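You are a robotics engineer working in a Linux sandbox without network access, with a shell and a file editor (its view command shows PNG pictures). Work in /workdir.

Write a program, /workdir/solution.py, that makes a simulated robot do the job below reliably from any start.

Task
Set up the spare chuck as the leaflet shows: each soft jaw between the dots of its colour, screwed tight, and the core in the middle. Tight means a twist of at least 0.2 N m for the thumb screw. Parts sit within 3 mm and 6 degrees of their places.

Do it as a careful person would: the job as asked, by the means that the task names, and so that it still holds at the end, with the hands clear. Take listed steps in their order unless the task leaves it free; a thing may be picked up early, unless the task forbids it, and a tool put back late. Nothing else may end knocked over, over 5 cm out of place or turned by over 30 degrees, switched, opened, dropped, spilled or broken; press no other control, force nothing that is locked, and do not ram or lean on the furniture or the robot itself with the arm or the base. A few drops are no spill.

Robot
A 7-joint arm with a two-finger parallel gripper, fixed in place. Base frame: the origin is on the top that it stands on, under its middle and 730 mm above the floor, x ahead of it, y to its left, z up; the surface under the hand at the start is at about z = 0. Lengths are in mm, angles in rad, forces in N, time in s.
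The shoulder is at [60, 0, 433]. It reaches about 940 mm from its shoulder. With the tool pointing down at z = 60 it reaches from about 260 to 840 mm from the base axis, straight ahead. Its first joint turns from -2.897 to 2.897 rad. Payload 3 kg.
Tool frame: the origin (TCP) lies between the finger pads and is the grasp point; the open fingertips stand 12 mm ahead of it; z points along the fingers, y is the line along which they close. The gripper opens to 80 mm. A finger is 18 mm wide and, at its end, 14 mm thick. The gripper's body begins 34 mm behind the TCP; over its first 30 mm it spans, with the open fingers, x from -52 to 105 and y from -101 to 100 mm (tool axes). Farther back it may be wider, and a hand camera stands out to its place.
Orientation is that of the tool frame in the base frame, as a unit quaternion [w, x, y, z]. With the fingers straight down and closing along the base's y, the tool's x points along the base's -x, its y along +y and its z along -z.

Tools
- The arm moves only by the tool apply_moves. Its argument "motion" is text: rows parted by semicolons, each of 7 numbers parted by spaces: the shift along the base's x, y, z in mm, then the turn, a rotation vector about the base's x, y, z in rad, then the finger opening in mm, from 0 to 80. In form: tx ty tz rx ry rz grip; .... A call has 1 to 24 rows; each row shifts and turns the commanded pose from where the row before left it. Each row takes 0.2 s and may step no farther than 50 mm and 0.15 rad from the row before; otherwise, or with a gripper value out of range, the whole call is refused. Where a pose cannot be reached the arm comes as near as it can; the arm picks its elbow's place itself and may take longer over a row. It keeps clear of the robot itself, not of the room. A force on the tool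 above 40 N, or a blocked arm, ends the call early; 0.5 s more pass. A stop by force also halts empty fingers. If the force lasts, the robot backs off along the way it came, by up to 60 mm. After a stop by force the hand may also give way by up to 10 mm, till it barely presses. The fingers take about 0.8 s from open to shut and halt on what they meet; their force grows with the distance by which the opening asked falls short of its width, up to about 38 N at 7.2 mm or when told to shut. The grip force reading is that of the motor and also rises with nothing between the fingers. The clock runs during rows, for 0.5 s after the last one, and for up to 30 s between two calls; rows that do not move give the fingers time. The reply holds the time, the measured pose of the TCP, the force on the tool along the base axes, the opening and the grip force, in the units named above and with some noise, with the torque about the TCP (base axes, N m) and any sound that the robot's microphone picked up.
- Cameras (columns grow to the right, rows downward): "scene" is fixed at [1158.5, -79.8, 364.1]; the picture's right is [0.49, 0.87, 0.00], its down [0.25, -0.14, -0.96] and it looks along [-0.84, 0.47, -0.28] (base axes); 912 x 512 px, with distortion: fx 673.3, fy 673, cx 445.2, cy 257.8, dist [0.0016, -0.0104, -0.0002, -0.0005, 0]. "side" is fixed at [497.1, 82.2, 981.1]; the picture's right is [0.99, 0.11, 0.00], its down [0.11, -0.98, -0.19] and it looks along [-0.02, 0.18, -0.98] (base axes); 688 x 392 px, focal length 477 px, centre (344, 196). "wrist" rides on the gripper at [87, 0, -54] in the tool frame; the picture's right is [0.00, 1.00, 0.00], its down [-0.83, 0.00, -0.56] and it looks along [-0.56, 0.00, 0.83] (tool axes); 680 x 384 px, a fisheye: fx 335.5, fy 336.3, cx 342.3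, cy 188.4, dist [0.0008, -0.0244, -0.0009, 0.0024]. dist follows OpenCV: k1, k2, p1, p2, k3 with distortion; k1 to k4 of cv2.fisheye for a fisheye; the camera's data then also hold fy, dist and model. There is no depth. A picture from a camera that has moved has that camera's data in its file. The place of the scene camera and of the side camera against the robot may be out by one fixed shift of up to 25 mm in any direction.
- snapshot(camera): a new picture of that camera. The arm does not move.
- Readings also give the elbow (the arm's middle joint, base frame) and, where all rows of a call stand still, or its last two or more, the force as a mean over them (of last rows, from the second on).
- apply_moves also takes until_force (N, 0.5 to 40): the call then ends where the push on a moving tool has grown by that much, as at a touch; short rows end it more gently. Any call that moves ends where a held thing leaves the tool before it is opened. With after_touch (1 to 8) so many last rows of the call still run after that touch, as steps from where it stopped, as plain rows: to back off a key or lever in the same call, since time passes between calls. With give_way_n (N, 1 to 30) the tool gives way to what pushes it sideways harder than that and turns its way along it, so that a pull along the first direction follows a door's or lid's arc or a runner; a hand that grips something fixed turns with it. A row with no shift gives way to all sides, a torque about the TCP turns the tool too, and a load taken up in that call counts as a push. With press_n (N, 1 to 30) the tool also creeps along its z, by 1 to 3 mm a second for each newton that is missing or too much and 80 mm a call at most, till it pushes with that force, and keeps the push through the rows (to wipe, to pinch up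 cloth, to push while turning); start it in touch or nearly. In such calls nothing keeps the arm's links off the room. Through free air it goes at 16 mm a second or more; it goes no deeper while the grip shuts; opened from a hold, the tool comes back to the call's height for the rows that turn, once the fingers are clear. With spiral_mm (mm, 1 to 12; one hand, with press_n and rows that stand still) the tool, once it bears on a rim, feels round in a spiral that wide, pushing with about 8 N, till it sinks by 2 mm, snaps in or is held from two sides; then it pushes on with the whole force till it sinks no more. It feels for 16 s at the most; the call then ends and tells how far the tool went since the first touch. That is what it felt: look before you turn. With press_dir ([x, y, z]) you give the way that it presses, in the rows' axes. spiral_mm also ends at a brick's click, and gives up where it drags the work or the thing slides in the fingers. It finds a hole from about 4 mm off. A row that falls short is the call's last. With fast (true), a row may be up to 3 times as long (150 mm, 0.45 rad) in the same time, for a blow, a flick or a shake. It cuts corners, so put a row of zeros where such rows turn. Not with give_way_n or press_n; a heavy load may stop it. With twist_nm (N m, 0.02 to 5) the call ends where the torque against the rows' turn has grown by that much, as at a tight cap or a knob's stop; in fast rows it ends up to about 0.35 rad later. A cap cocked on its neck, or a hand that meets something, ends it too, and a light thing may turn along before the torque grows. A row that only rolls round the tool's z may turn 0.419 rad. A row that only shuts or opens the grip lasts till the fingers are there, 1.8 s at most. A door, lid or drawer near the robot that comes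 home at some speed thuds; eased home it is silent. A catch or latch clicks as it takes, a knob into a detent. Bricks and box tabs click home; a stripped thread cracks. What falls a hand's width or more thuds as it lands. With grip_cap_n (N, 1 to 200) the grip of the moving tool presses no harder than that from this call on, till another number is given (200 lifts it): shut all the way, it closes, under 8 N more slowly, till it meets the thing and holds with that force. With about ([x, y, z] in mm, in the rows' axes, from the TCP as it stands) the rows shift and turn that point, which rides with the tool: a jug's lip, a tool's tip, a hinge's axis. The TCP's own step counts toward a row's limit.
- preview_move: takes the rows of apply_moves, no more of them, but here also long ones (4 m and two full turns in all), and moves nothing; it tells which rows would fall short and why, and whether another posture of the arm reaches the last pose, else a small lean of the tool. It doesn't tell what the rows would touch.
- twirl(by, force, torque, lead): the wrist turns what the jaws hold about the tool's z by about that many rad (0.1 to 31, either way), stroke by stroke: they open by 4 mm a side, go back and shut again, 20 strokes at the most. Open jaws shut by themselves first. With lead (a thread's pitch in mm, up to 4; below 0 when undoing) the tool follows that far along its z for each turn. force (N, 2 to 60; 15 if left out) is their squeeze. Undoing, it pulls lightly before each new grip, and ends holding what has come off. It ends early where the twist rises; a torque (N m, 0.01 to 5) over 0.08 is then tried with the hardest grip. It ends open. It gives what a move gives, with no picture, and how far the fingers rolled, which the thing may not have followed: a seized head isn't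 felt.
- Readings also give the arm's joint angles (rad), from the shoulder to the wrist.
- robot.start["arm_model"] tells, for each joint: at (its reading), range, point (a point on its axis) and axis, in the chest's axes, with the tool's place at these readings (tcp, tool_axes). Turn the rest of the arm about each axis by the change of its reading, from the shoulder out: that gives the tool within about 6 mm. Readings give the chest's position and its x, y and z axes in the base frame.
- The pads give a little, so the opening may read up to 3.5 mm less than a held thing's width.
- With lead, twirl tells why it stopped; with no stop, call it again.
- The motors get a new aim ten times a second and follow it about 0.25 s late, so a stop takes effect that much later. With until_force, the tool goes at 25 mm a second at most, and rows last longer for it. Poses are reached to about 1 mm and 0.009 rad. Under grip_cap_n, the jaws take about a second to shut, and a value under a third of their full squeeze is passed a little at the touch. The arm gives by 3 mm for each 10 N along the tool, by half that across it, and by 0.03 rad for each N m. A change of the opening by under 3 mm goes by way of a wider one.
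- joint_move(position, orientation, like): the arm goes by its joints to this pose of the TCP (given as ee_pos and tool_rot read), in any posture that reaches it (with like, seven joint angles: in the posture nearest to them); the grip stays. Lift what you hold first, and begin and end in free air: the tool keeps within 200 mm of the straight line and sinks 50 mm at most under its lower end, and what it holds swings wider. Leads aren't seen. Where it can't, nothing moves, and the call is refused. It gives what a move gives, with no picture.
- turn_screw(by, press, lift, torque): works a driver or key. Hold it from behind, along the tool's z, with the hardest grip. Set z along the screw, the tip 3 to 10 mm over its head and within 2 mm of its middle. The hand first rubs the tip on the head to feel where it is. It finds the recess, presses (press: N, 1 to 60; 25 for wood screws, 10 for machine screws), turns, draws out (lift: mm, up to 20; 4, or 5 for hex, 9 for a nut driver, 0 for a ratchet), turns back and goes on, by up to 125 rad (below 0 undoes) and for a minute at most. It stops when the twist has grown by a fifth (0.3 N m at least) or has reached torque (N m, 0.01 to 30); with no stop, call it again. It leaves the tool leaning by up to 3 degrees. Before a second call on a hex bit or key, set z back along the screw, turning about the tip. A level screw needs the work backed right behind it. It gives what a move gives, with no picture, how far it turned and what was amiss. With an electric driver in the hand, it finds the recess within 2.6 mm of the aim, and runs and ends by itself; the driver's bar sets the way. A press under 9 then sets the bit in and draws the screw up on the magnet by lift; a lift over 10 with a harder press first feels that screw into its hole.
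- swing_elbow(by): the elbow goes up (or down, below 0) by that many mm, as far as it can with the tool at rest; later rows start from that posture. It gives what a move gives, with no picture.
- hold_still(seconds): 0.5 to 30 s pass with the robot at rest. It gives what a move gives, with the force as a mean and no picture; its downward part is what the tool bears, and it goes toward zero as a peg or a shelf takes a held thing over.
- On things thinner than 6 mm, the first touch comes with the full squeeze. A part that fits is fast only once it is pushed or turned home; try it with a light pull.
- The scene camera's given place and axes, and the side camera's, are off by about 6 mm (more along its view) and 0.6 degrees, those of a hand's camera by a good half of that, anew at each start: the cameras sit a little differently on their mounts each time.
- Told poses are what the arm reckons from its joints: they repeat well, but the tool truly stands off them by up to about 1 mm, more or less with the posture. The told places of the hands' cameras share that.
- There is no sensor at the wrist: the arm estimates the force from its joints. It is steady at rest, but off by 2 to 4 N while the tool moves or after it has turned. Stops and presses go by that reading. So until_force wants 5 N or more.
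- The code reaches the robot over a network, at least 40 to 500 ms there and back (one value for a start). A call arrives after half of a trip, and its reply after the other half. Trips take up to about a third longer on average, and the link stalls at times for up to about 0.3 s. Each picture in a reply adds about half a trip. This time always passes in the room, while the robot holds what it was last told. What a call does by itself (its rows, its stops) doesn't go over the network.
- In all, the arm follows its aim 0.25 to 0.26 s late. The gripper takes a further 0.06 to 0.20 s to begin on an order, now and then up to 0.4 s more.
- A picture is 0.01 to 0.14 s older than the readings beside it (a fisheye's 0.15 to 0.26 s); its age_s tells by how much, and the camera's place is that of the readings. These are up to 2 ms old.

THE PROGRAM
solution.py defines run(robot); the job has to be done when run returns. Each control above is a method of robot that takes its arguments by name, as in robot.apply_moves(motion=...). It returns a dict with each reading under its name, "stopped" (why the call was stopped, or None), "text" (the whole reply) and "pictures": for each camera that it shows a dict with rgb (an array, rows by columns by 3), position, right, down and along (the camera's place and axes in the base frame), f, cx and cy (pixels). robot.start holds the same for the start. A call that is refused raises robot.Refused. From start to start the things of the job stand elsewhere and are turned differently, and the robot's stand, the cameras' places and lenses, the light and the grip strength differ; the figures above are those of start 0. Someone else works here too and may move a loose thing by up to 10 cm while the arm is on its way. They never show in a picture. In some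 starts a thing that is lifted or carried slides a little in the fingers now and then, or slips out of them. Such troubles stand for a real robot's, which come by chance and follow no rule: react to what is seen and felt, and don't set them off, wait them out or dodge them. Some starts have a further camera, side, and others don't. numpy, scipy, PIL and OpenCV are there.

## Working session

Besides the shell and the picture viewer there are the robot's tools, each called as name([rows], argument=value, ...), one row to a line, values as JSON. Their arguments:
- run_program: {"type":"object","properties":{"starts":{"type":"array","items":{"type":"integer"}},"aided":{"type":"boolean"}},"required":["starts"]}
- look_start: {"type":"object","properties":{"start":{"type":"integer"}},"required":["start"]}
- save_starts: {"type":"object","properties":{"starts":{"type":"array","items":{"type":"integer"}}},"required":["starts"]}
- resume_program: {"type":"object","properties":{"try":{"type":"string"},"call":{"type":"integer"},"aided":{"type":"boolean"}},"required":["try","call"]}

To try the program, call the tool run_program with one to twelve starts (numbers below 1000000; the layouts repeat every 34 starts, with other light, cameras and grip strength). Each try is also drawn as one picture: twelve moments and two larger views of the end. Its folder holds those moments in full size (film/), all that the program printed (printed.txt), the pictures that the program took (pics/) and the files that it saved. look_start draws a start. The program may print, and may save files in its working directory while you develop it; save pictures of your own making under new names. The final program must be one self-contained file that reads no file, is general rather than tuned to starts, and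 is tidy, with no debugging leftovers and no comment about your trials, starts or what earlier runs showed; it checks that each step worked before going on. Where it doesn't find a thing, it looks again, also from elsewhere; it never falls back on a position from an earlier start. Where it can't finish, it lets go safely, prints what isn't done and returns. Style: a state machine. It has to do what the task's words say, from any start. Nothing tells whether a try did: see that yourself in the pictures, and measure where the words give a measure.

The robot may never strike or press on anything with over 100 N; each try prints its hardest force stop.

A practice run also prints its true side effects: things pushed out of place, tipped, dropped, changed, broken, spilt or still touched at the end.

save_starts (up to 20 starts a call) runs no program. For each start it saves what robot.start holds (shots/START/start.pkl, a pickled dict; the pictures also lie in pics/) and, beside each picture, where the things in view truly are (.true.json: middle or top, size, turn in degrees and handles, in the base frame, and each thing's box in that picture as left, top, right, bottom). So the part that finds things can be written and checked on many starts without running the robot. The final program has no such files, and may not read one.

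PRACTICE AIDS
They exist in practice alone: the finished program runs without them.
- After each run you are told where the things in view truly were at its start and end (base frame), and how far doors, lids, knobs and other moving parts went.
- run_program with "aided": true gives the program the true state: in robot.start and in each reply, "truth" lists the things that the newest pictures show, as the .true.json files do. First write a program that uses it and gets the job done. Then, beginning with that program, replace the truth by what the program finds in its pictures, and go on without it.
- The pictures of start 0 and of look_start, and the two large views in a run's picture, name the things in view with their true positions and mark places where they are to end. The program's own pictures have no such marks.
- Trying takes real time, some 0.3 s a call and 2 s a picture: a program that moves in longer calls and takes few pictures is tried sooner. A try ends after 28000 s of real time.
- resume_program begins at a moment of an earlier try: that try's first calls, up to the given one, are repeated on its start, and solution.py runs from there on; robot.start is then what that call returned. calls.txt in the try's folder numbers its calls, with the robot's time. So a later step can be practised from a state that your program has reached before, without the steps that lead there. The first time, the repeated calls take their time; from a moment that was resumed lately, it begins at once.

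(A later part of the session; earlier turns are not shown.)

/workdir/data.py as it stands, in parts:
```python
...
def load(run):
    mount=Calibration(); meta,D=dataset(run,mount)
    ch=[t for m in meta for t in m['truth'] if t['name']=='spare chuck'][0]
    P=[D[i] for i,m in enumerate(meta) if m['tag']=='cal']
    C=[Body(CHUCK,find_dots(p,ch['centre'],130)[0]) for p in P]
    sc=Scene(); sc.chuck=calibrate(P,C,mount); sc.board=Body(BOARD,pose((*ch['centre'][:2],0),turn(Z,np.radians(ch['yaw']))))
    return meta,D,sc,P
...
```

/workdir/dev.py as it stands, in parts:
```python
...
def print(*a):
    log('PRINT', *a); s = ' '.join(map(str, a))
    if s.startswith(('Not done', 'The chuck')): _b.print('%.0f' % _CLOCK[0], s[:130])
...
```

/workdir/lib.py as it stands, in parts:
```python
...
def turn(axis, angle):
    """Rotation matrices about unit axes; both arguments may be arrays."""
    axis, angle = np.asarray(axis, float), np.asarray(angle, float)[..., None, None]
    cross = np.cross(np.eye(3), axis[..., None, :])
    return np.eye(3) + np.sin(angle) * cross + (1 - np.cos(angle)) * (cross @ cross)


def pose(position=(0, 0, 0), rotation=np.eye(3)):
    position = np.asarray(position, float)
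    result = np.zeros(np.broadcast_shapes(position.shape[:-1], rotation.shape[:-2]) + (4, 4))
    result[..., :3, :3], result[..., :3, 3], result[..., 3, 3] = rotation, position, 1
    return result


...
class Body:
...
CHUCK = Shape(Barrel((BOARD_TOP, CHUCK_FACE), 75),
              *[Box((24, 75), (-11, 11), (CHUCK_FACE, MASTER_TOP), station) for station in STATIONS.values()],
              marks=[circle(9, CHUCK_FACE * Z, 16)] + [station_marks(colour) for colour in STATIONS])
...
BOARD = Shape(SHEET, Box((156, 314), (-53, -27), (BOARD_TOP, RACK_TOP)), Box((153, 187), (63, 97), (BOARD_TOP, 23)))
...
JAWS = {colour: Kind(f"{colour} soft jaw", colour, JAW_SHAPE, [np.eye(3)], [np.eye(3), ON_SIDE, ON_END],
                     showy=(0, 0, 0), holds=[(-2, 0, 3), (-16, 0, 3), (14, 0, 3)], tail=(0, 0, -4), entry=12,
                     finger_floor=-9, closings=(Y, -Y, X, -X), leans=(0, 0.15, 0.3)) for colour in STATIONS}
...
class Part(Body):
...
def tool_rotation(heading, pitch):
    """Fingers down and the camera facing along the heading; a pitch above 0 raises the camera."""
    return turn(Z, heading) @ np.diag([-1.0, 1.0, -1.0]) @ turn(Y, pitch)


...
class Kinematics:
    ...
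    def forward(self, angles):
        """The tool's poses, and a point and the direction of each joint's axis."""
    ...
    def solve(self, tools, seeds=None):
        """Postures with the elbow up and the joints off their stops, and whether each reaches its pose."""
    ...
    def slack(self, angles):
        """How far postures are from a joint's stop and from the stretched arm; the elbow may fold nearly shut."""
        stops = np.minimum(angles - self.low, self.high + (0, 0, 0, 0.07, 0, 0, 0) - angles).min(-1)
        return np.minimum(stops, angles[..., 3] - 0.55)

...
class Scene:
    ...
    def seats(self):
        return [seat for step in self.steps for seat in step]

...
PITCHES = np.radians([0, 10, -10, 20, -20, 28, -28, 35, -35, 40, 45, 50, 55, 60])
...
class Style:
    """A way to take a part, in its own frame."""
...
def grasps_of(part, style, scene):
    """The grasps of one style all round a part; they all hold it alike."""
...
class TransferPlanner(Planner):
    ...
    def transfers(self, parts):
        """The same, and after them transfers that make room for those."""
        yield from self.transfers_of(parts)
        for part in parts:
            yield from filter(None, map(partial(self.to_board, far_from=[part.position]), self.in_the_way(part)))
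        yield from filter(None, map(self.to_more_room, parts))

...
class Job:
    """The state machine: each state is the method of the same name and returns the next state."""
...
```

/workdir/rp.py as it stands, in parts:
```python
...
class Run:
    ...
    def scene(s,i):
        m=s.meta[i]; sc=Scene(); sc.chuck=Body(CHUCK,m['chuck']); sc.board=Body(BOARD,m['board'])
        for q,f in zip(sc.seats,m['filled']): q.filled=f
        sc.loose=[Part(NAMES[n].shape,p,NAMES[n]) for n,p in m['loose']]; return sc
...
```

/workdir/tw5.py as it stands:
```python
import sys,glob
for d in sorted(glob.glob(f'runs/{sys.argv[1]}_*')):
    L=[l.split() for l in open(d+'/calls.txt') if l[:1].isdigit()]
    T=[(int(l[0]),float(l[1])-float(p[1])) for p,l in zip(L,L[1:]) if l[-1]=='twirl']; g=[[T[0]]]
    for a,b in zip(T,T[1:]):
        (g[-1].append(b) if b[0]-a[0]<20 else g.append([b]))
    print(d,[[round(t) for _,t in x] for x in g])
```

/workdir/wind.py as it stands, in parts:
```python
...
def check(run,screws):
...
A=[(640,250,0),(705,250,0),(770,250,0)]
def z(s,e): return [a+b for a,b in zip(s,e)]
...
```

```bash
cd /workdir; python3 tw5.py 037; cat > w37.py <<'EOF'
from wind import *
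B=[(290,-64,-135),(244,-110,-135),(198,-156,-135)]; C=[(740,150,0),(805,150,0),(870,150,0)]
check('037_start252',z([A[0],(710,232,-178),A[2]],[(417,259,6),(522,259,-147),(470,351,-47)]))
check('037_start253',z(A,[(470,350,-45),(417,259,26),(523,259,22)]))
check('037_start254',z(A[:2]+[(850,210,173)],[(470,350,-54),(523,259,-64),(417,259,-127)]))
check('037_start255',z(C,[(570,250,-62),(623,159,-64),(517,159,-59)]))
check('037_start256',z([(626,267,-171)]+A[1:],[(523,259,-175),(470,350,-37),(417,259,8)]))
check('037_start257',z(B,[(454,86,122),(379,12,-145),(481,-16,103)]))
check('037_start258',z(C[:2]+[(857,167,-67)],[(570,251,-47),(517,159,-35),(623,159,-104)]))
check('037_start259',z([(250,260,-90),(232,209,-156),(250,130,-90)],[(260,482,-23),(260,377,53),(351,429,21)]))
check('037_start260',z([(740,50,0),(795,-85,-7),(870,50,0)],[(570,150,36),(516,60,11),(622,58,-39)]))
check('037_start262',z(B,[(454,87,-150),(379,12,148),(481,-16,113)]))
check('037_start263',z(B,[(454,87,-146),(379,12,-145),(481,-16,113)]))
EOF
python3 w37.py; cat src/h_transfers.py
```

```text
runs/037_start252 [[64, 62, 18], [63, 63, 68, 69, 30], [63, 64, 41]]
runs/037_start253 [[67, 66, 29], [67, 67, 17], [67, 66, 26]]
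runs/037_start254 [[64, 64, 29], [64, 64, 68, 67], [64, 64, 63]]
runs/037_start255 [[64, 64, 19], [66, 65, 18], [65, 65, 55]]
runs/037_start256 [[67, 66, 19], [68, 68, 20], [67, 66, 18]]
runs/037_start257 [[64, 64, 17], [62, 63, 38], [65, 65, 24]]
runs/037_start258 [[66, 66, 20], [67, 66, 19], [66, 66, 60]]
runs/037_start259 [[64, 64, 29], [63, 64, 19], [64, 63, 19]]
runs/037_start260 [[64, 63, 69], [63, 61, 37], [63, 63, 20]]
037_start252 [-21, -14, -24]
037_start253 [-23, -18, -15]
037_start254 [-22, -16, '?']
037_start255 [-16, -19, -27]
037_start256 [-19, -21, -16]
037_start257 [-22, -20, -25]
037_start258 [-17, -35, -22]
037_start259 [-19, -1, -18]
037_start260 [-19, '?', -19]
037_start262 [-15, -17, -18]
037_start263 [-19, -21, -20]
# ---------------------------------------------------------------------------------------------
# Planning how a part is taken and where it is put
# ---------------------------------------------------------------------------------------------

PITCHES = np.radians([0, 10, -10, 20, -20, 28, -28, 35, -35, 40, 45, 50, 55, 60])
# Twists and offsets from which closing fingers sweep a part to where they can hold it.
SWEEPS = [*product((0.26, -0.26, 0.52, -0.52, 0.78), [0]), *product([0], (14, -14, 26, -26)),
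          *product((0.4, -0.4), (22, -22))]
DRAG_LENGTHS = (27, 50)
STAND_OFF = 70.0        # the hand comes and leaves along its fingers over this distance
HOVER = 38.0            # a part waits this far above the rim of its seat
ABOVE_TOUCH = 5.0       # the fingertips wait this far above a part that they are to drag
RELEASE = 9.0           # the fingers open by this much to let go
LEAST_ROOM = 1.8        # between the hand and anything else
DOUBT = 2.2             # more is left next to other loose parts, whose places are less sure
LEAST_CONTACT = 20      # mm² between a pad and a part


@dataclass
class Style:
    """A way to take a part, in its own frame."""
    closing: np.ndarray
    hold: np.ndarray
    pitch: float
    higher: float           # the pads take it that much higher than they could
    price: float
    rise: float = None      # for a part that is to end upright: how far it need not go into its seat
    tip: float = 0.0        # for a part that is set down: how far it is tipped over, or left leaning
    twist: float = 0.0      # the fingers close that much askew to it
    aside: float = 0.0      # and that far beside it


@dataclass
class Grasp:
    tool: np.ndarray        # where the tool takes the part
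    held: np.ndarray        # the part in the tool's frame
    width: float
    opening: float
    price: float
    play: float = 0.0       # how much wider the fingers may stay if they sweep it up
    slid: bool = False      # the part has moved between the pads since

    @property
    def release(self):
        return self.width + self.play + RELEASE

    def fits(self, width):
        """Whether fingers that stand this far apart have the part between them."""
        return -4 < width - self.width < 2 + self.play


@dataclass
class Goal:
    pose: np.ndarray        # of the part, as it is let go
    drop: float             # how far it comes straight down to get there
    seat: Seat = None       # none if the part is only set down
    rise: float = 0.0       # how far it has yet to sink into its seat
    price: float = 0.0
    place: np.ndarray = None    # where it comes to rest in its seat, in the chuck's frame


@dataclass
class Transfer:
    part: Part
    grasp: Grasp
    lift: float             # straight up, before the hand draws back
    approach: np.ndarray    # the posture in front of the part
    price: float
    goal: Goal = None
    hover: np.ndarray = None    # the posture above the goal

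    @property
    def is_drag(self):
        return self.grasp.opening == 0


def tilt_price(tilt):
    return 0.6 * np.abs(tilt) + 1.2 * tilt ** 2


def drawn_back(tool, distance):
    return shifted(tool, -distance * tool[:3, 2])


def grasps_of(part, style, scene):
    """The grasps of one style all round a part; they all hold it alike."""
    kind, closing = part.kind, style.closing
    floor, hold = part.skin()[:, 2].min(), style.hold - closing * (closing @ style.hold)
    span = np.arange(0, 30, 0.25)
    width = 2 * span[kind.shape.distance(hold + span[:, None] * closing) <= 0].max()
    pad, grasps = grid(np.arange(-7.5, 8), [width / 2 - 0.15], np.arange(-6, 10)), []
    for symmetry in kind.symmetries:
        frame = pose(part.position, turn(Z, style.twist) @ part.pose[:3, :3] @ symmetry)
        across, axis = frame[:3, :3] @ closing, frame[:3, 2]
        if abs(across[2]) > 0.2 or kind is TENON and axis[2] < -0.5:
            continue
        down = unit(across * across[2] - Z)
        rotation = np.c_[np.cross(across, down), across, down] @ turn(Y, style.pitch)
        frame = shifted(frame, style.aside * across)
        tool, play, opening = pose(outward(frame, hold[None])[0], rotation), 0, width + 11
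        if style.twist or style.aside:
            skin = inward(tool, part.skin(3))
            extent = skin[np.abs(skin[:, 0]) < 14, 1]
            play, opening = max(np.ptp(extent) - width, 0.1), 2 * np.abs(extent).max() + 11
        if style.rise is not None:
            if rotation[:, 2] @ axis > -0.4:
                continue
            lowest = inward(frame, outward(tool, PAD_CORNERS))[:, 2].min()
            tool = shifted(tool, axis * max(kind.finger_floor - style.rise - lowest, 0))
        tool = shifted(tool, style.higher * Z)
        for points, room in ((fingers(round(opening)).surface(9), 2.5), (HAND_BODY.surface(24), 4)):
            points = outward(tool, points)
            lack = np.maximum(scene.ground_under(points), floor) + room - points[:, 2]
            tool = shifted(tool, max(lack.max(), 0) * Z)
        contact = np.sum(kind.shape.distance(inward(frame, outward(tool, pad))) < 0)
        contact *= 2.5 if kind.is_round and closing[2] == 0 else 1
        grasp = Grasp(tool, np.linalg.inv(tool) @ frame, width, opening, 2 * ramp(contact, 85, LEAST_CONTACT), play)
        if contact > LEAST_CONTACT and opening <= 80:
            grasps.append(grasp)
    return [grasp for grasp in grasps if not closes_on_more(grasp, part, scene)]


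def closes_on_more(grasp, part, scene):
    """Whether the closing fingers, or the part if they push it, meet anything else."""
    openings = range(int(grasp.width), int(grasp.opening), 14)
    swept = [outward(grasp.tool, fingers(opening).surface(9)) for opening in openings]
    if grasp.play:
        swept.append(outward(grasp.tool @ grasp.held, part.shape.surface(6)) + 2 * Z)
    return scene.clearance(np.concatenate(swept), part) < 1.5


def touches_of(part):
    """Poses in which the tip of one of the shut fingers is just above a part's top, each with its price."""
    skin = part.skin(2)
    top = skin[skin[:, 2] > skin[:, 2].max() - 1].mean(0)
    edges = [(0, 0), (0, 7), (0, -7), *[(pitch, 8 * np.sign(pitch)) for pitch in PITCHES[1:9]]]
    for heading, (pitch, ahead), aside in product(np.arange(24) * np.pi / 12, edges, (8, -8)):
        tool = pose(top + ABOVE_TOUCH * Z, tool_rotation(heading, pitch)) @ pose((ahead, aside, -FINGERTIPS))
        yield tool, abs(ahead) / 15


class TransferPlanner(Planner):
    def __init__(self, arm, scene):
        super().__init__(arm, scene)
        self.mishaps = []       # poses of the tool in transfers that failed; the like of them cost more

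    def shun(self, transfer):
        self.mishaps += [transfer.grasp.tool, transfer.goal.pose @ np.linalg.inv(transfer.grasp.held)]

    def cheapest(self, paths, prices, opening, part, load=None):
        """The price and index of the best path of the tool, and the posture at its second pose; or None.

        A path begins where the part is taken or let go. A load rides along its last two poses.
        """
        paths, body, tips = np.array(paths), HAND_BODY.surface(24), fingers(round(opening)).surface(9)
        angles, usable = self.kinematics.solve(paths[:, 0])
        slack = self.kinematics.slack(angles)
        indices = np.flatnonzero(usable & (slack > 0.1))
        ends, angles = paths[indices, 0], angles[indices]
        rooms = self.clearance(ends, angles, body), self.scene.clearance(outward(ends, tips))
        prices = (np.array(prices)[indices] + 4 * np.maximum(0.45 - slack[indices], 0) + tilt_price(tilt_of(ends))
                  + 0.1 * self.effort(self.arm.angles, angles) + ramp(rooms[0], 12, 0) + ramp(rooms[1], 5, 0))
        for mishap in self.mishaps if len(ends) else []:
            gaps = np.c_[(ends - mishap)[:, :3, 3] / 40, turn_between(mishap, ends) / 0.3]
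            prices += 0.7 * np.exp(-(gaps ** 2).sum(1))
        for best in np.argsort(prices):
            if min(rooms[0][best], rooms[1][best]) > LEAST_ROOM:
                path = paths[indices[best]]
                postures, reached = self.kinematics.solve(path, np.tile(angles[best], (len(path), 1)))
                if (reached.all() and self.kinematics.slack(postures).min() > 0.1
                        and self.room_along(path, postures, opening, part, load) > LEAST_ROOM):
                    return prices[best], indices[best], postures[1]
        return None

    def gaps_to_others(self, part, points):
        """How near some points come to each of the other loose parts."""
        return {other: other.distance(points).min() for other in self.scene.loose if other is not part
                and np.abs(points - other.position).max(-1).min() < 35 + FAR}

    def room_along(self, path, postures, opening, part, load=None):
        points = hand_points(opening, fine=True)
        room = min([self.clearance(path, postures, points).min()]
                   + [gap - DOUBT for gap in self.gaps_to_others(part, outward(path, points)).values()])
        return room if load is None else min(room, self.scene.clearance(outward(path[-2:], load), part).min())

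    def lift_for(self, part):
        """Far enough to draw a part out of a hole that it stands in."""
        return 42.0 if self.scene.clearance(part.foot[None] + 6 * Z, part) < 1 else 4.0

    def pick_path(self, tool, lift):
        lifted = shifted(tool, lift * Z)
        return ([tool] + [drawn_back(tool, distance) for distance in (STAND_OFF, 56, 44, 35, 27, 20, 13, 7)]
                + [lifted, drawn_back(lifted, 20), drawn_back(lifted, 50)])

    def aimed(self, transfer, goals):
        """A transfer with the best of some goals, or None."""
        tools = [goal.pose @ np.linalg.inv(transfer.grasp.held) for goal in goals]
        paths = [[tool] + [shifted(tool, share * goal.drop * Z) for share in (1, 0.6, 0.35, 0.15)]
                 + [drawn_back(tool, distance) for distance in (10, 20, 32, 48, STAND_OFF)]
                 for tool, goal in zip(tools, goals)]
        put = self.cheapest(paths, [goal.price for goal in goals], transfer.grasp.release, transfer.part)
        return put and replace(transfer, goal=goals[put[1]], hover=put[2], price=transfer.price + put[0])

    def best_of(self, part, styles, goals_for):
        """The cheapest transfer of a part in one of some styles, or None."""
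        best, lift = None, self.lift_for(part)
        for style in sorted(styles, key=lambda style: style.price + tilt_price(style.pitch)):
            if best and style.price + tilt_price(style.pitch) > best.price - 1:
                break
            grasps = grasps_of(part, style, self.scene)
            pick = grasps and self.cheapest([self.pick_path(grasp.tool, lift) for grasp in grasps],
                                            [grasp.price for grasp in grasps], grasps[0].opening, part,
                                            outward(grasps[0].held, part.shape.surface(6)))
            if pick:
                grasp = grasps[pick[1]]
                transfer = self.aimed(Transfer(part, grasp, lift, pick[2], style.price + pick[0]),
                                      goals_for(style, grasp))
                best = min(filter(None, (best, transfer)), key=lambda transfer: transfer.price, default=None)
        return best

    def seat_goals(self, seats, rise):
        """Goals that let a part go that far above one of some seats."""
        kind = seats[0].kind
        places = [(seat, seat.place @ pose(kind.thread * Z, symmetry))
                  for seat in seats for symmetry in kind.symmetries if symmetry[2, 2] > 0]
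        return [Goal(shifted(self.scene.chuck.pose @ place, rise * Z), HOVER + kind.entry - rise, seat, rise,
                     rise / kind.entry, place) for seat, place in places]

    def goals_like(self, goal, kind):
        """Goals that serve as well as a given one."""
        if goal.seat is None:
            return [replace(goal, pose=pose(goal.pose[:3, 3], yaw @ goal.pose[:3, :3])) for yaw in ROUND]
        return [other for share in (0, 0.25, 0.5) for other in self.seat_goals([goal.seat], share * kind.entry)]

    def to_seat(self, part):
        """A transfer of a part into an open seat, or None."""
        kind, seats = part.kind, self.scene.open_seats(part.kind)
        styles = [Style(closing, np.array(hold), pitch, higher, 0.4 * rank + index // 2 + 0.5 * share + higher / 8,
                        rise=share * kind.entry)
                  for (rank, hold), (index, closing), (share, higher), pitch
                  in product(enumerate(kind.holds), enumerate(kind.closings),
                             ((0, 0), (0.25, 0), (0.5, 0), (0.25, 4), (0.5, 7)), PITCHES)]
        return self.best_of(part, styles, lambda style, grasp: self.seat_goals(seats, style.rise))

    def roominess(self, part, spots, far_from=()):
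        """How good some places are for a part: in easy reach, with room round them and still more round some points."""
        others = [body for body in self.scene.obstacles(part) if body is not self.scene.board]
        room = np.min([solid.distance(inward(self.scene.board.pose, spots)) for solid in BOARD.solids[1:]]
                      + [body.distance(spots + 20 * Z) for body in others]
                      + [np.linalg.norm(spots - point, axis=1) - 200 for point in far_from], axis=0)
        reach = np.linalg.norm((spots - self.kinematics.shoulder)[:, :2], axis=1)
        return np.minimum(room, 110) - 0.3 * np.maximum(np.abs(reach - 480) - 60, 0)

    def free_spots(self, part, far_from=()):
        """The best places on the board to set a part down."""
        spots = outward(self.scene.board.pose, grid(np.arange(-350, 351, 25), np.arange(-80, 131, 25), [BOARD_TOP]))
        chosen = []
        for spot in spots[np.argsort(-self.roominess(part, spots, far_from))]:
            if len(chosen) < 5 and all(np.linalg.norm(spot - other) > 70 for other in chosen):
                chosen.append(spot)
        return chosen

    def set_down_goals(self, part, rotation, spots):
        """Goals that put a part on free spots. One that lies there should be easy to take from its top."""
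        height = 0.5 - (part.shape.surface(3) @ rotation[2]).min()
        poses = pose(np.repeat(spots, len(ROUND), 0) + height * Z, np.tile(ROUND @ rotation, (len(spots), 1, 1)))
        prices = np.repeat(np.arange(len(spots)) * 0.3, len(ROUND))
        if abs(rotation[2, 2]) < 0.5:
            tools = pose(poses[:, :3, 3] + 30 * Z, tool_rotation(np.arctan2(poses[:, 1, 2], poses[:, 0, 2]), 0.8))
            angles, reached = self.kinematics.solve(tools)
            room = self.clearance(tools, angles, HAND_BODY.surface(24) - 20 * Z, part)
            prices += 3 * (~reached + ramp(self.kinematics.slack(angles), 0.45, 0.2) + ramp(room, 35, 15))
        return [Goal(frame, 60.0, price=price) for frame, price in zip(poses, prices)]

    def to_upright(self, part):
        """A transfer that stands a lying part on a free spot, or None. It rights itself from a small lean."""
        kind, spots = part.kind, self.free_spots(part)
        if not part.lies:
            return None

        def goals_for(style, grasp):
            ahead, across = grasp.held[:2, :3]      # the tool's axes in the part's frame
            return self.set_down_goals(part, turn(across, -np.sign(ahead[2]) * style.tip), spots)

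        styles = [Style(closing, np.array(hold), pitch, 0, 0.4 * rank + 3 * lean, share * kind.entry, lean)
                  for (rank, hold), closing, lean, share, pitch
                  in product(enumerate(kind.holds), kind.closings, kind.leans, (0, 0.5), PITCHES)]
        return self.best_of(part, styles, goals_for)

    def to_board(self, part, sweeping=False, far_from=()):
        """A transfer to a free spot, or None. A part that stands on its head is laid on its side there."""
        kind, spots = part.kind, self.free_spots(part, far_from)
        if kind is SCREW and part.pose[2, 2] > 0.5:     # it would not stand there
            return None

        def goals_for(style, grasp):
            return self.set_down_goals(part, grasp.tool[:3, :3] @ turn(Y, -style.tip) @ grasp.held[:3, :3], spots)

        inverted = kind is not TENON and part.pose[2, 2] < -0.5
        holds, tips = ([kind.tail], np.radians([88, 76, 66])) if inverted else (kind.holds, [0])
        closings = zip(kind.closings[::-1], (0, 0, 3, 3)) if inverted else zip((*kind.closings, Z), 0.3 * np.arange(5))
        styles = [Style(closing, np.array(hold), pitch, higher, 0.4 * rank + price + order + higher / 8, tip=tip)
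                  for (rank, hold), (closing, price), (order, tip), higher, pitch
                  in product(enumerate(holds), closings, enumerate(tips), (0, 4, 7), PITCHES)]
        if sweeping:
            styles = [replace(style, twist=twist, aside=aside, price=style.price + 3 * abs(twist) + abs(aside) / 12)
                      for style in styles if style.higher != 4 and tuple(style.hold) == holds[0]
                      for twist, aside in SWEEPS]
        return self.best_of(part, styles, goals_for)

    def drag_by(self, part, step):
        """A transfer in which the shut fingers drag a part over what it lies on, or None."""
        skin, track = part.skin(3), np.linspace(0, 1, 5)[:, None] * step
        if self.scene.clearance(skin[skin[:, 2] > part.foot[2] + 3] + track[1:, None], part).min() < -1:
            return None
        tools, prices = map(np.array, zip(*touches_of(part)))
        for shift in track - ABOVE_TOUCH * Z:
            clear = self.scene.clearance(outward(shifted(tools, shift), hand_points(0)), part) > LEAST_ROOM
            tools, prices = tools[clear], prices[clear]
        paths = [self.pick_path(tool, 0) + [shifted(tool, step + 20 * Z)] for tool in tools]
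        best = paths and self.cheapest(paths, prices, 0, part)
        if not best:
            return None
        grasp = Grasp(tools[best[1]], np.linalg.inv(tools[best[1]]) @ part.pose, width=0, opening=0, price=0)
        return Transfer(part, grasp, 0, best[2], best[0], Goal(shifted(part.pose, step), 0))

    def to_more_room(self, part):
        """A drag to where a part has more room, or None. Over the chuck's rim is the last way that is tried."""
        steps = np.array([length * yaw @ X for length, yaw in product(DRAG_LENGTHS, ROUND)])
        gains = self.roominess(part, part.foot + steps) - self.roominess(part, part.foot[None])
        falls = self.scene.clearance((part.foot + steps)[:, None], part) > BOARD_TOP + 2
        drags = (self.drag_by(part, steps[index]) for index in np.lexsort((-gains, falls)) if gains[index] > 2)
        return next(filter(None, drags), None)

    def transfers_of(self, parts):
        """Transfers that take one of some parts to a seat or nearer to that, the most direct first."""
        for plan in (self.to_seat, self.to_upright, self.to_board, partial(self.to_board, sweeping=True)):
            yield from filter(None, map(plan, parts))

    def in_the_way(self, part):
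        """The loose parts that keep the hand from one which it could take if they were gone, the nearest first."""
        loose, self.scene.loose = self.scene.loose, [part]
        transfer = next(self.transfers_of([part]), None)
        self.scene.loose = loose
        if transfer is None:
            return []
        path = np.array(self.pick_path(transfer.grasp.tool, transfer.lift))
        gaps = self.gaps_to_others(part, outward(path, hand_points(transfer.grasp.opening, fine=True)))
        return [other for other in sorted(gaps, key=gaps.get) if gaps[other] < 12]

    def transfers(self, parts):
        """The same, and after them transfers that make room for those."""
        yield from self.transfers_of(parts)
        for part in parts:
            yield from filter(None, map(partial(self.to_board, far_from=[part.position]), self.in_the_way(part)))
        yield from filter(None, map(self.to_more_room, parts))

    def put_back(self, transfer):
        """The transfer of a part in the hand to a free spot, or else to where it was; it lies as it was taken."""
        taken = transfer.grasp.tool @ transfer.grasp.held
        goals = self.set_down_goals(transfer.part, taken[:3, :3], self.free_spots(transfer.part))
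        return self.aimed(transfer, goals) or self.aimed(transfer, [Goal(taken, 60.0)])Traceback (most recent call last):
  File "/workdir/tw5.py", line 4, in <module>
    T=[(int(l[0]),float(l[1])-float(p[1])) for p,l in zip(L,L[1:]) if l[-1]=='twirl']; g=[[T[0]]]
                                                                                           ~^^^
IndexError: list index out of range
```

View /workdir/runs/037_start261/film.png

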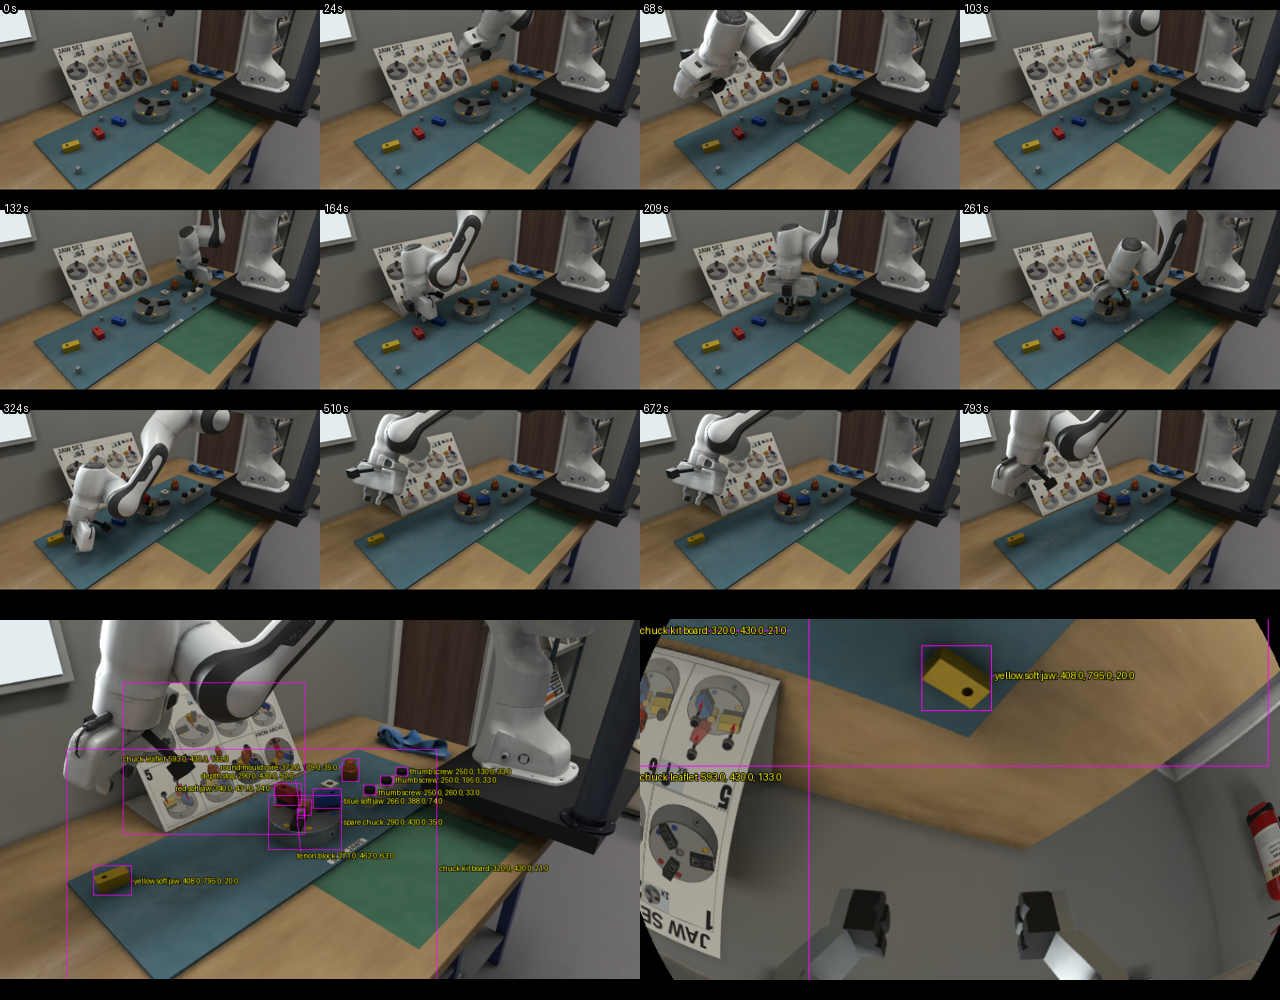

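```bash
cd /workdir; cat src/b_kit.py; sed -n 95,148p src/g_motion.py; cat rp.py | head -50
```

```text
# ---------------------------------------------------------------------------------------------
# The kit. The chuck's and the board's frames lie on the table under the chuck's axis, with y
# towards the leaflet; a part's frame lies in its middle, with z up as it is fitted.
# ---------------------------------------------------------------------------------------------

BOARD_TOP, RACK_TOP, CHUCK_FACE, MASTER_TOP, STOP_TOP, JAW_TOP = 8.0, 42.0, 48.0, 62.0, 72.0, 86.0
STATIONS = {colour: pose(rotation=turn(Z, np.radians(angle)))
            for colour, angle in (("red", 90), ("yellow", 210), ("blue", 330))}
DOT_RADIUS = 6.25
DOTS = {colour: outward(station, np.array([[57.4, -23.3, 48.2], [57.4, 23.3, 48.2]]))
        for colour, station in STATIONS.items()}


def station_marks(colour):
    points, tangents = joined([square(13, (37, 0, MASTER_TOP), 4), circle(4.2, (61, 0, MASTER_TOP), 8)])
    station = STATIONS[colour]
    return joined([(outward(station, points), tangents @ station[:3, :3].T)]
                  + [circle(DOT_RADIUS, dot, 20) for dot in DOTS[colour]])


CHUCK = Shape(Barrel((BOARD_TOP, CHUCK_FACE), 75),
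              *[Box((24, 75), (-11, 11), (CHUCK_FACE, MASTER_TOP), station) for station in STATIONS.values()],
              marks=[circle(9, CHUCK_FACE * Z, 16)] + [station_marks(colour) for colour in STATIONS])
SHEET = Box((-420, 420), (-130, 190), (0, BOARD_TOP))
BOARD = Shape(SHEET, Box((156, 314), (-53, -27), (BOARD_TOP, RACK_TOP)), Box((153, 187), (63, 97), (BOARD_TOP, 23)))
LEAFLET_AND_WALL = Shape(Box((-235, 235), (0, 200), (-20, 305), pose((0, 203, 0), turn(X, np.radians(-28)))),
                         Box((-1500, 1500), (400, 600), (0, 1500)))
TABLE = Shape(Box((-2000, 2000), (-2000, 2000), (-200, 0)))
STAND = Shape(Box((-200, 147.5), (-130, 215), (70, 100)), Barrel((0, 70), 150, at=(-10, 30)),
              Barrel((100, 300), 85, at=(60, 0)), Barrel((100, 1200), 30, at=(-160, 175)))

ROUND = [turn(Z, angle) for angle in np.arange(24) * np.pi / 12]
SQUARE = [turn(Z, angle) @ turn(X, flip) for angle in np.arange(4) * np.pi / 2 for flip in (0, np.pi)]
ON_SIDE, ON_END, INVERTED = turn(X, np.pi / 2), turn(Y, np.pi / 2), turn(X, np.pi)


@dataclass(eq=False)
class Kind:
    name: str
    colour: str
    shape: Shape
    symmetries: list        # turns that leave the part the same
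    rests: list             # the ways it can stand or lie
    showy: tuple            # where its colour shows best
    holds: list             # where the pads may take it, the best place first
    tail: tuple             # where they take it when it stands on its head
    entry: float            # how far it sinks from the rim of its seat
    finger_floor: float     # the fingertips stay above this height on the part, so that it can go right in
    closings: tuple = (Y,)  # the lines along which the fingers may close, but for the symmetries
    leans: tuple = (0,)     # from which it comes to stand upright when it is let go
    thread: float = 0.0     # how far it is screwed down after it has been put in

    @property
    def is_round(self):
        return self.symmetries is ROUND


STOP = Kind("depth stop", "yellow", Shape(Barrel((-20, -18), 6.3, 8), Barrel((-18, -4), 8), Barrel((-4, 20), 12.25)),
            ROUND, [np.eye(3), ON_SIDE, INVERTED],
            showy=(0, 0, 8), holds=[(0, 0, 10)], tail=(0, 0, -16), entry=16, finger_floor=12.5, leans=(0, 0.12))
TENON = Kind("tenon block", "steel", Shape(Box((-5.75, 5.75), (-5.75, 5.75), (-10.7, 10.7))),
             SQUARE, [np.eye(3), ON_SIDE],
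             showy=(0, 0, 8), holds=[(0, 0, 4)], tail=(0, 0, -4), entry=10, finger_floor=1.5, leans=(0, 0.15, 0.3))
JAW_HOLE = np.array([[12.0, 0, 12]])
JAW_SHAPE = Shape(Box((-26.7, 26.7), (-12.9, 12.9), (-11.75, 11.75)),
                  marks=[circle(4.5, (12, 0, 12), 16), circle(4.5, (12, 0, -12), 16), square(14, (-12, 0, -12), 5)])
JAWS = {colour: Kind(f"{colour} soft jaw", colour, JAW_SHAPE, [np.eye(3)], [np.eye(3), ON_SIDE, ON_END],
                     showy=(0, 0, 0), holds=[(-2, 0, 3), (-16, 0, 3), (14, 0, 3)], tail=(0, 0, -4), entry=12,
                     finger_floor=-9, closings=(Y, -Y, X, -X), leans=(0, 0.15, 0.3)) for colour in STATIONS}
SCREW = Kind("thumb screw", "black", Shape(Barrel((-24, -21.5), 2.4, 3.1), Barrel((-21.5, 9), 3.85),
                                           Barrel((9, 12), 7.5), Barrel((12, 24), 12.25)),
             ROUND, [np.eye(3), turn(X, np.radians(76)), INVERTED],
             showy=(0, 0, 18), holds=[(0, 0, 18)], tail=(0, 0, -17), entry=26, finger_floor=13, leans=(), thread=7)
CORE = Kind("core", "copper", Shape(Barrel((-26.5, -23.5), 18.5, 21.25), Barrel((-23.5, 3.3), 21.25),
                                    Barrel((3.3, 23), 14.3, 12.3), Barrel((23, 26.5), 12.3, 9.5)),
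            ROUND, [np.eye(3), ON_SIDE, INVERTED],
            showy=(0, 0, 3), holds=[(0, 0, -2)], tail=(0, 0, -16), entry=14, finger_floor=-10, leans=(0, 0.15))
KINDS = [STOP, TENON, *JAWS.values(), SCREW, CORE]


@dataclass(eq=False)
class Part(Body):
    kind: Kind

    @property
    def lies(self):
        return abs(self.pose[2, 2]) < 0.5

    @property
    def showy_point(self):
        return outward(self.pose, np.array([self.kind.showy]))[0]

    @property
    def foot(self):
        """The point under its middle, as low as it reaches."""
        return self.position * (1, 1, 0) + self.skin(3)[:, 2].min() * Z

    def skin(self, spacing=5):
        return outward(self.pose, self.shape.surface(spacing))


@dataclass(eq=False)
class Seat:
    """One step of the leaflet: a kind of part and its place in the chuck's frame."""
    name: str
    kind: Kind
    place: np.ndarray
    filled: bool = False


def leaflet_steps():
    """The seats, step by step; within a step their order is free."""
    def at(colour, radius, height):
        return STATIONS[colour] @ pose((radius, 0, height))

    return [[Seat("depth stop", STOP, pose((0, 0, 52)))],
            [Seat(f"tenon block at {colour}", TENON, at(colour, 37, 63)) for colour in STATIONS],
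            [Seat(f"{colour} soft jaw", JAWS[colour], at(colour, 49, 74)) for colour in STATIONS],
            [Seat(f"thumb screw at {colour}", SCREW, at(colour, 61, 77)) for colour in STATIONS],
            [Seat("core", CORE, pose((0, 0, 98.5)))]]


        """Postures that lead to a goal, as low as the things on the bench allow."""
        ends = np.array([self.arm.angles, goal])
        tools = self.kinematics.forward(ends)[0]
        routes = [[]]
        for height in (125, 160, 210, 280, 380):
            rise = np.maximum(height - tools[:, 2, 3], 0)
            raised, reached = self.kinematics.solve(shifted(tools, np.outer(rise, Z)), ends)
            if reached.all():
                routes += [list(raised[rise > 0])]
        upright = np.array([[np.arctan2(y, x), -0.1, 0, 2.2, 0, 0.9, roll]
                            for (x, y, _), roll in zip(tools[:, :3, 3] - self.kinematics.shoulder, ends[:, 6])])
        routes += [route[:1] + list(upright) + route[1:] for route in routes if len(route) != 1]
        for route in routes:
            if self.is_clear([ends[0]] + route + [goal], points):
                return route + [goal]
        raise Setback("no clear route")

    def has_route(self, goal, points):
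        try:
            return bool(self.route(goal, points))
        except Setback:
            return False

    def is_clear(self, postures, points):
        """Whether a route has room; next to its ends it may have as little as they have."""
        angles = np.concatenate([np.linspace(start, end, int(self.effort(start, end) / 0.05) + 2)
                                 for start, end in zip(postures, postures[1:])])
        tools = self.kinematics.forward(angles)[0]
        rooms = self.clearance(tools, angles, points), outward(tools, points)[..., 2].min(1) - TALLEST_LOOSE
        way = np.r_[0, np.cumsum(np.linalg.norm(np.diff(tools[:, :3, 3], axis=0), axis=1))]
        needs = [np.minimum(room[0] + 0.15 * way, room[-1] + 0.15 * (way[-1] - way)) for room in rooms]
        return all(np.all(room >= np.minimum(need, 22) - 2) for room, need in zip(rooms, needs))

    def viewpoints(self, target, distance, points, slant=0.0, heading=None, avoid=(), without=None):
        """Postures from which the camera faces a target, the best first.

        Slant is the view's angle from straight down. Places near the eyes to avoid come last.
        """
        headings, slants = grid(np.arange(24) * np.pi / 12, np.radians([0, 12, 23, 34, 45, 56])).T
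        rotations = tool_rotation(headings, CAMERA_SLANT - slants)
        eyes = target - distance * rotations @ (-np.sin(CAMERA_SLANT), 0, np.cos(CAMERA_SLANT))
        tools = pose(eyes - rotations @ CAMERA_PLACE, rotations)
        angles, usable = self.kinematics.solve(tools)
        usable &= (self.kinematics.slack(angles) > 0.15) & self.scene.in_sight(target, eyes, without)
        cost = 0.3 * self.effort(self.arm.angles, angles) + 2 * np.abs(slants - slant)
        if heading is not None:
            cost += 1 - np.cos(headings - heading)
        for eye in avoid:
            cost += 4 * np.exp(-(np.linalg.norm(eyes - eye, axis=1) / (0.5 * distance)) ** 2)
        for index in np.flatnonzero(usable)[np.argsort(cost[usable])]:
            if self.clearance(tools[[index]], angles[[index]], points)[0] > 20:
                yield angles[index]


"""replay helpers for dev runs"""
from viz import *
import os,json
NAMES={k.name:k for k in KINDS}
TRUTH={'depth stop':STOP,'tenon block':TENON,'thumb screw':SCREW,'round mould core':CORE,**{k.name:k for k in JAWS.values()}}
class Run:
    def __init__(s,run):
        s.run=run if '/' in run else sorted(glob.glob(f'runs/{run}'))[-1]
        s.meta=pickle.load(open(f'{s.run}/meta.pkl','rb'))
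        f=sorted(glob.glob(f'{s.run}/pics/*_wrist.png'),key=lambda f:int(f.split('/')[-1].split('_')[0])); s.files=f[len(f)-len(s.meta):]
    def pic(s,i):
        m=s.meta[i]; c=Calibration(s.meta[-1]['mount'],s.meta[-1]['grey'])
        return Picture(dict(m['cam'],rgb=np.array(Image.open(s.files[i]).convert('RGB'))),c,hand_in_view(m['tool'],m['width']))
    def scene(s,i):
        m=s.meta[i]; sc=Scene(); sc.chuck=Body(CHUCK,m['chuck']); sc.board=Body(BOARD,m['board'])
        for q,f in zip(sc.seats,m['filled']): q.filled=f
        sc.loose=[Part(NAMES[n].shape,p,NAMES[n]) for n,p in m['loose']]; return sc
    def job(s,i):
        st=pickle.load(open('shots/0/start.pkl','rb')); st['stopped']=None
        class R: start=st
        j=Job(R()); m=s.meta[i]; j.scene=s.scene(i); j.planner=TransferPlanner(j.arm,j.scene); j.arm.tool=m['tool']; j.arm.width=m['width']
        j.arm.angles=j.arm.kinematics.solve(m['tool'][None])[0][0]
        if m['held']: k=NAMES[m['held'][0]]; j.held=Part(k.shape,m['held'][1],k)
        return j
```

```bash
cd /workdir; export OMP_NUM_THREADS=1 OPENBLAS_NUM_THREADS=1; cat > far.py <<'EOF'
from rp import *
import time
st=pickle.load(open('shots/0/start.pkl','rb')); st['stopped']=None
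class R: start=st
def job(chuck=(290,430),ang=-90):
    j=Job(R()); f=pose((*chuck,0),turn(Z,np.radians(ang)))
    j.scene.chuck,j.scene.board=Body(CHUCK,f),Body(BOARD,f)
    return j
if __name__=='__main__':
    j=job(); K=j.arm.kinematics; print(K.low,K.high,K.shoulder); print(K.points)
    # reach at z=25 for a radial tilt
    az=np.radians(66)
    for pitch in (0,20,28,35,45,55,60):
        r=np.arange(700,1000,2.)
        for sgn,head in ((1,az),(-1,az+np.pi)):
            tools=pose(np.c_[60+r*np.cos(az),r*np.sin(az),0*r+25],tool_rotation(head,sgn*np.radians(pitch)))
            a,ok=K.solve(tools); s=K.slack(a)
            print(pitch,sgn,'slack>.1',r[ok&(s>.1)].max(initial=0),'reached',r[ok].max(initial=0),a[ok][-1:] )
    for s in j.scene.seats[:4]: s.filled=True
    k=JAWS['yellow']; p=Part(k.shape,pose((408,795,20),turn(Z,np.radians(81))),k); j.scene.loose=[p]
    t0=time.time(); t=next(j.planner.transfers([p]),None); print(t and (t.price,t.is_drag),time.time()-t0)
    for pitch in PITCHES:
        for c in (Y,-Y):
            g=grasps_of(p,Style(c,np.array((-2,0,3.)),pitch,0,0,rise=0),j.scene)
            if g:
                a,ok=K.solve(g[0].tool[None]); print(round(np.degrees(pitch)),c,g[0].tool[:3,3],ok,K.slack(a),a[0])
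EOF
timeout 500 python3 far.py
```

```text
[-2.86 -1.73 -2.86  0.1  -2.86 -0.58 -3.65] [2.86 1.73 2.86 3.04 2.86 3.12 2.08] [ 59.8  -0.1 433. ]
[[ 59.8  -0.1 433. ]
 [ 59.8  -0.1 433. ]
 [ 41.3  -2.3 748.5]
 [122.6  10.9 753.3]
 [404.   55.7 483. ]
 [404.   55.7 483. ]
 [490.8  69.4 376. ]]
0 1 slack>.1 774.0 reached 778.0 [[ 1.15  1.56  0.    0.55 -0.    1.04 -0.  ]]
0 -1 slack>.1 774.0 reached 778.0 [[ 1.15  1.56  0.    0.54 -0.    1.04 -3.14]]
20 1 slack>.1 704.0 reached 708.0 [[ 1.15  1.56  0.    0.48 -0.    1.44 -0.  ]]
20 -1 slack>.1 704.0 reached 708.0 [[ 1.15  1.57  0.    0.48 -0.    1.44 -3.14]]
28 1 slack>.1 0.0 reached 0.0 []
28 -1 slack>.1 0.0 reached 0.0 []
35 1 slack>.1 0.0 reached 0.0 []
35 -1 slack>.1 0.0 reached 0.0 []
45 1 slack>.1 0.0 reached 0.0 []
45 -1 slack>.1 0.0 reached 0.0 []
55 1 slack>.1 0.0 reached 0.0 []
55 -1 slack>.1 0.0 reached 0.0 []
60 1 slack>.1 0.0 reached 0.0 []
60 -1 slack>.1 0.0 reached 0.0 []
None 47.95657515525818
0 [0. 1. 0.] [407.69 793.02  23.  ] [False] [-0.15] [ 1.16  1.61  0.    0.4  -0.    1.09 -0.26]
0 [-0. -1. -0.] [407.69 793.02  23.  ] [False] [-0.15] [ 1.15  1.61  0.01  0.4  -0.01  1.09 -3.4 ]
10 [0. 1. 0.] [407.69 793.02  24.38] [False] [-0.15] [ 1.17  1.59 -0.03  0.4  -0.01  1.26 -0.24]
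10 [-0. -1. -0.] [407.69 793.02  24.38] [False] [-0.15] [ 1.14  1.64  0.05  0.4  -0.01  0.91 -3.42]
-10 [0. 1. 0.] [407.69 793.02  24.38] [False] [-0.15] [ 1.14  1.64  0.03  0.4   0.02  0.91 -0.29]
-10 [-0. -1. -0.] [407.69 793.02  24.38] [False] [-0.15] [ 1.17  1.59 -0.02  0.4  -0.02  1.26 -3.38]
20 [0. 1. 0.] [407.69 793.02  25.35] [False] [-0.15] [ 1.19  1.57 -0.05  0.4  -0.02  1.42 -0.23]
20 [-0. -1. -0.] [407.69 793.02  25.35] [False] [-0.13] [ 1.12  1.67  0.11  0.42 -0.    0.7  -3.47]
-20 [0. 1. 0.] [407.69 793.02  25.35] [False] [-0.14] [ 1.12  1.68  0.09  0.41  0.02  0.71 -0.33]
-20 [-0. -1. -0.] [407.69 793.02  25.35] [False] [-0.15] [ 1.19  1.57 -0.05  0.4  -0.02  1.42 -3.37]
28 [0. 1. 0.] [407.69 793.02  25.82] [False] [-0.15] [ 1.2   1.56 -0.07  0.4  -0.03  1.54 -0.23]
28 [-0. -1. -0.] [407.69 793.02  25.82] [False] [0.04] [ 1.1   1.6   0.14  0.59  0.06  0.47 -3.54]
-28 [0. 1. 0.] [407.69 793.02  28.52] [False] [0.04] [ 1.12  1.6   0.09  0.59  0.13  0.48 -0.42]
-28 [-0. -1. -0.] [407.69 793.02  28.52] [False] [-0.15] [ 1.2   1.56 -0.06  0.4  -0.03  1.55 -3.37]
35 [0. 1. 0.] [407.69 793.02  25.99] [False] [-0.15] [ 1.21  1.56 -0.08  0.4  -0.03  1.64 -0.23]
35 [-0. -1. -0.] [407.69 793.02  25.99] [False] [0.07] [ 1.02  1.56  0.27  0.76 -0.04  0.25 -3.57]
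40 [0. 1. 0.] [407.69 793.02  25.98] [False] [-0.15] [ 1.22  1.56 -0.09  0.4  -0.03  1.71 -0.23]
40 [-0. -1. -0.] [407.69 793.02  25.98] [False] [0.02] [ 0.99  1.63  0.36  0.71 -0.07  0.17 -3.63]
45 [0. 1. 0.] [407.69 793.02  25.85] [False] [-0.15] [ 1.23  1.56 -0.1   0.4  -0.03  1.77 -0.23]
45 [-0. -1. -0.] [407.69 793.02  25.85] [False] [-0.17] [ 1.03  1.73  0.55  0.38 -0.15  0.23 -3.65]
50 [0. 1. 0.] [407.69 793.02  28.3 ] [False] [-0.15] [ 1.23  1.55 -0.11  0.4  -0.04  1.84 -0.23]
50 [-0. -1. -0.] [407.69 793.02  28.3 ] [False] [-0.36] [ 1.08  1.73  0.85  0.19 -0.26  0.25 -3.65]
55 [0. 1. 0.] [407.69 793.02  33.62] [False] [-0.15] [ 1.24  1.55 -0.11  0.4  -0.04  1.9  -0.24]
55 [-0. -1. -0.] [407.69 793.02  33.62] [False] [0.] [ 0.86  1.73  0.94  0.57 -0.63  0.01 -3.65]
60 [0. 1. 0.] [407.69 793.02  38.78] [False] [-0.15] [ 1.25  1.55 -0.12  0.4  -0.04  1.96 -0.24]
60 [-0. -1. -0.] [407.69 793.02  38.78] [False] [0.] [ 0.75  1.73  1.01  0.69 -1.02 -0.11 -3.43]
```

```bash
cd /workdir; export OMP_NUM_THREADS=1 OPENBLAS_NUM_THREADS=1; cat > far2.py <<'EOF'
from far import *
j=job(); K=j.arm.kinematics; az=np.radians(66)
# planar truth
q2,q4,q6=np.meshgrid(np.linspace(1.3,1.73,44),np.linspace(.45,1.2,76),np.linspace(-.5,1.2,86),indexing='ij')
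A=np.zeros((q2.size,7)); A[:,1],A[:,3],A[:,5]=q2.ravel(),q4.ravel(),q6.ravel()
T=np.concatenate([K.forward(a)[0] for a in np.array_split(A,20)]); r=T[:,0,3]-60; z=T[:,2,3]; tl=np.degrees(np.arcsin(T[:,0,2]))
for zz in (25,40):
    for sl in (0,.1):
        m=(abs(z-zz)<1.5)&(K.slack(A)>sl-1e-3)
        print(zz,sl,[(p,int(r[m&(abs(tl-p)<2)].max(initial=0))) for p in (0,10,20,28,35,40,45,55)])
    out=[]
    for pitch in (10,20,28,35,40,45,55):
        rr=np.arange(700,1000,2.); o=[]
        for sgn,head in ((-1,az),(1,az+np.pi),(1,az+np.pi+.26),(1,az+np.pi-.26)):
            tools=pose(np.c_[60+rr*np.cos(az),rr*np.sin(az),0*rr+zz],tool_rotation(head,sgn*np.radians(pitch)))
            a,ok=K.solve(tools); o.append(int(rr[ok&(K.slack(a)>.1)].max(initial=0)))
        out.append((pitch,o))
    print('  solver',out)
EOF
timeout 500 python3 far2.py; cat dragtest.py | head -40
```

```text
25 0 [(0, 783), (10, 810), (20, 832), (28, 843), (35, 849), (40, 850), (45, 850), (55, 839)]
25 0.1 [(0, 779), (10, 808), (20, 830), (28, 841), (35, 845), (40, 845), (45, 843), (55, 826)]
  solver [(10, [804, 804, 802, 802]), (20, [826, 826, 824, 824]), (28, [838, 838, 836, 836]), (35, [844, 844, 842, 842]), (40, [844, 844, 840, 844]), (45, [842, 842, 830, 842]), (55, [824, 824, 800, 802])]
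40 0 [(0, 787), (10, 814), (20, 838), (28, 849), (35, 856), (40, 858), (45, 857), (55, 849)]
40 0.1 [(0, 784), (10, 813), (20, 835), (28, 847), (35, 853), (40, 854), (45, 852), (55, 838)]
  solver [(10, [808, 808, 806, 806]), (20, [832, 832, 830, 830]), (28, [844, 844, 842, 842]), (35, [852, 852, 848, 850]), (40, [854, 854, 850, 852]), (45, [850, 850, 842, 852]), (55, [836, 836, 814, 816])]

# ---- practice only: drag each fallen part once
_transfers = TransferPlanner.transfers; _DRAGGED = set()
def _drag_first(self, parts):
    for part in parts[:1]:
        key = (part.kind.name, len(self.scene.open_seats(part.kind)))
        if key in _DROPPED and key not in _DRAGGED:
            _DRAGGED.add(key); t = self.to_more_room(part)
            for yaw in ROUND[::5]:
                t = t or self.drag_by(part, 27 * yaw @ X)
            if t:
                log('FORCED DRAG', part.kind.name, 'up %.2f' % part.pose[2, 2], part.position, '->', t.goal.pose[:3, 3], 'tilt %.0f' % np.degrees(tilt_of(t.grasp.tool))); yield t
    yield from _transfers(self, parts)
TransferPlanner.transfers = _drag_first
_P = 1
```

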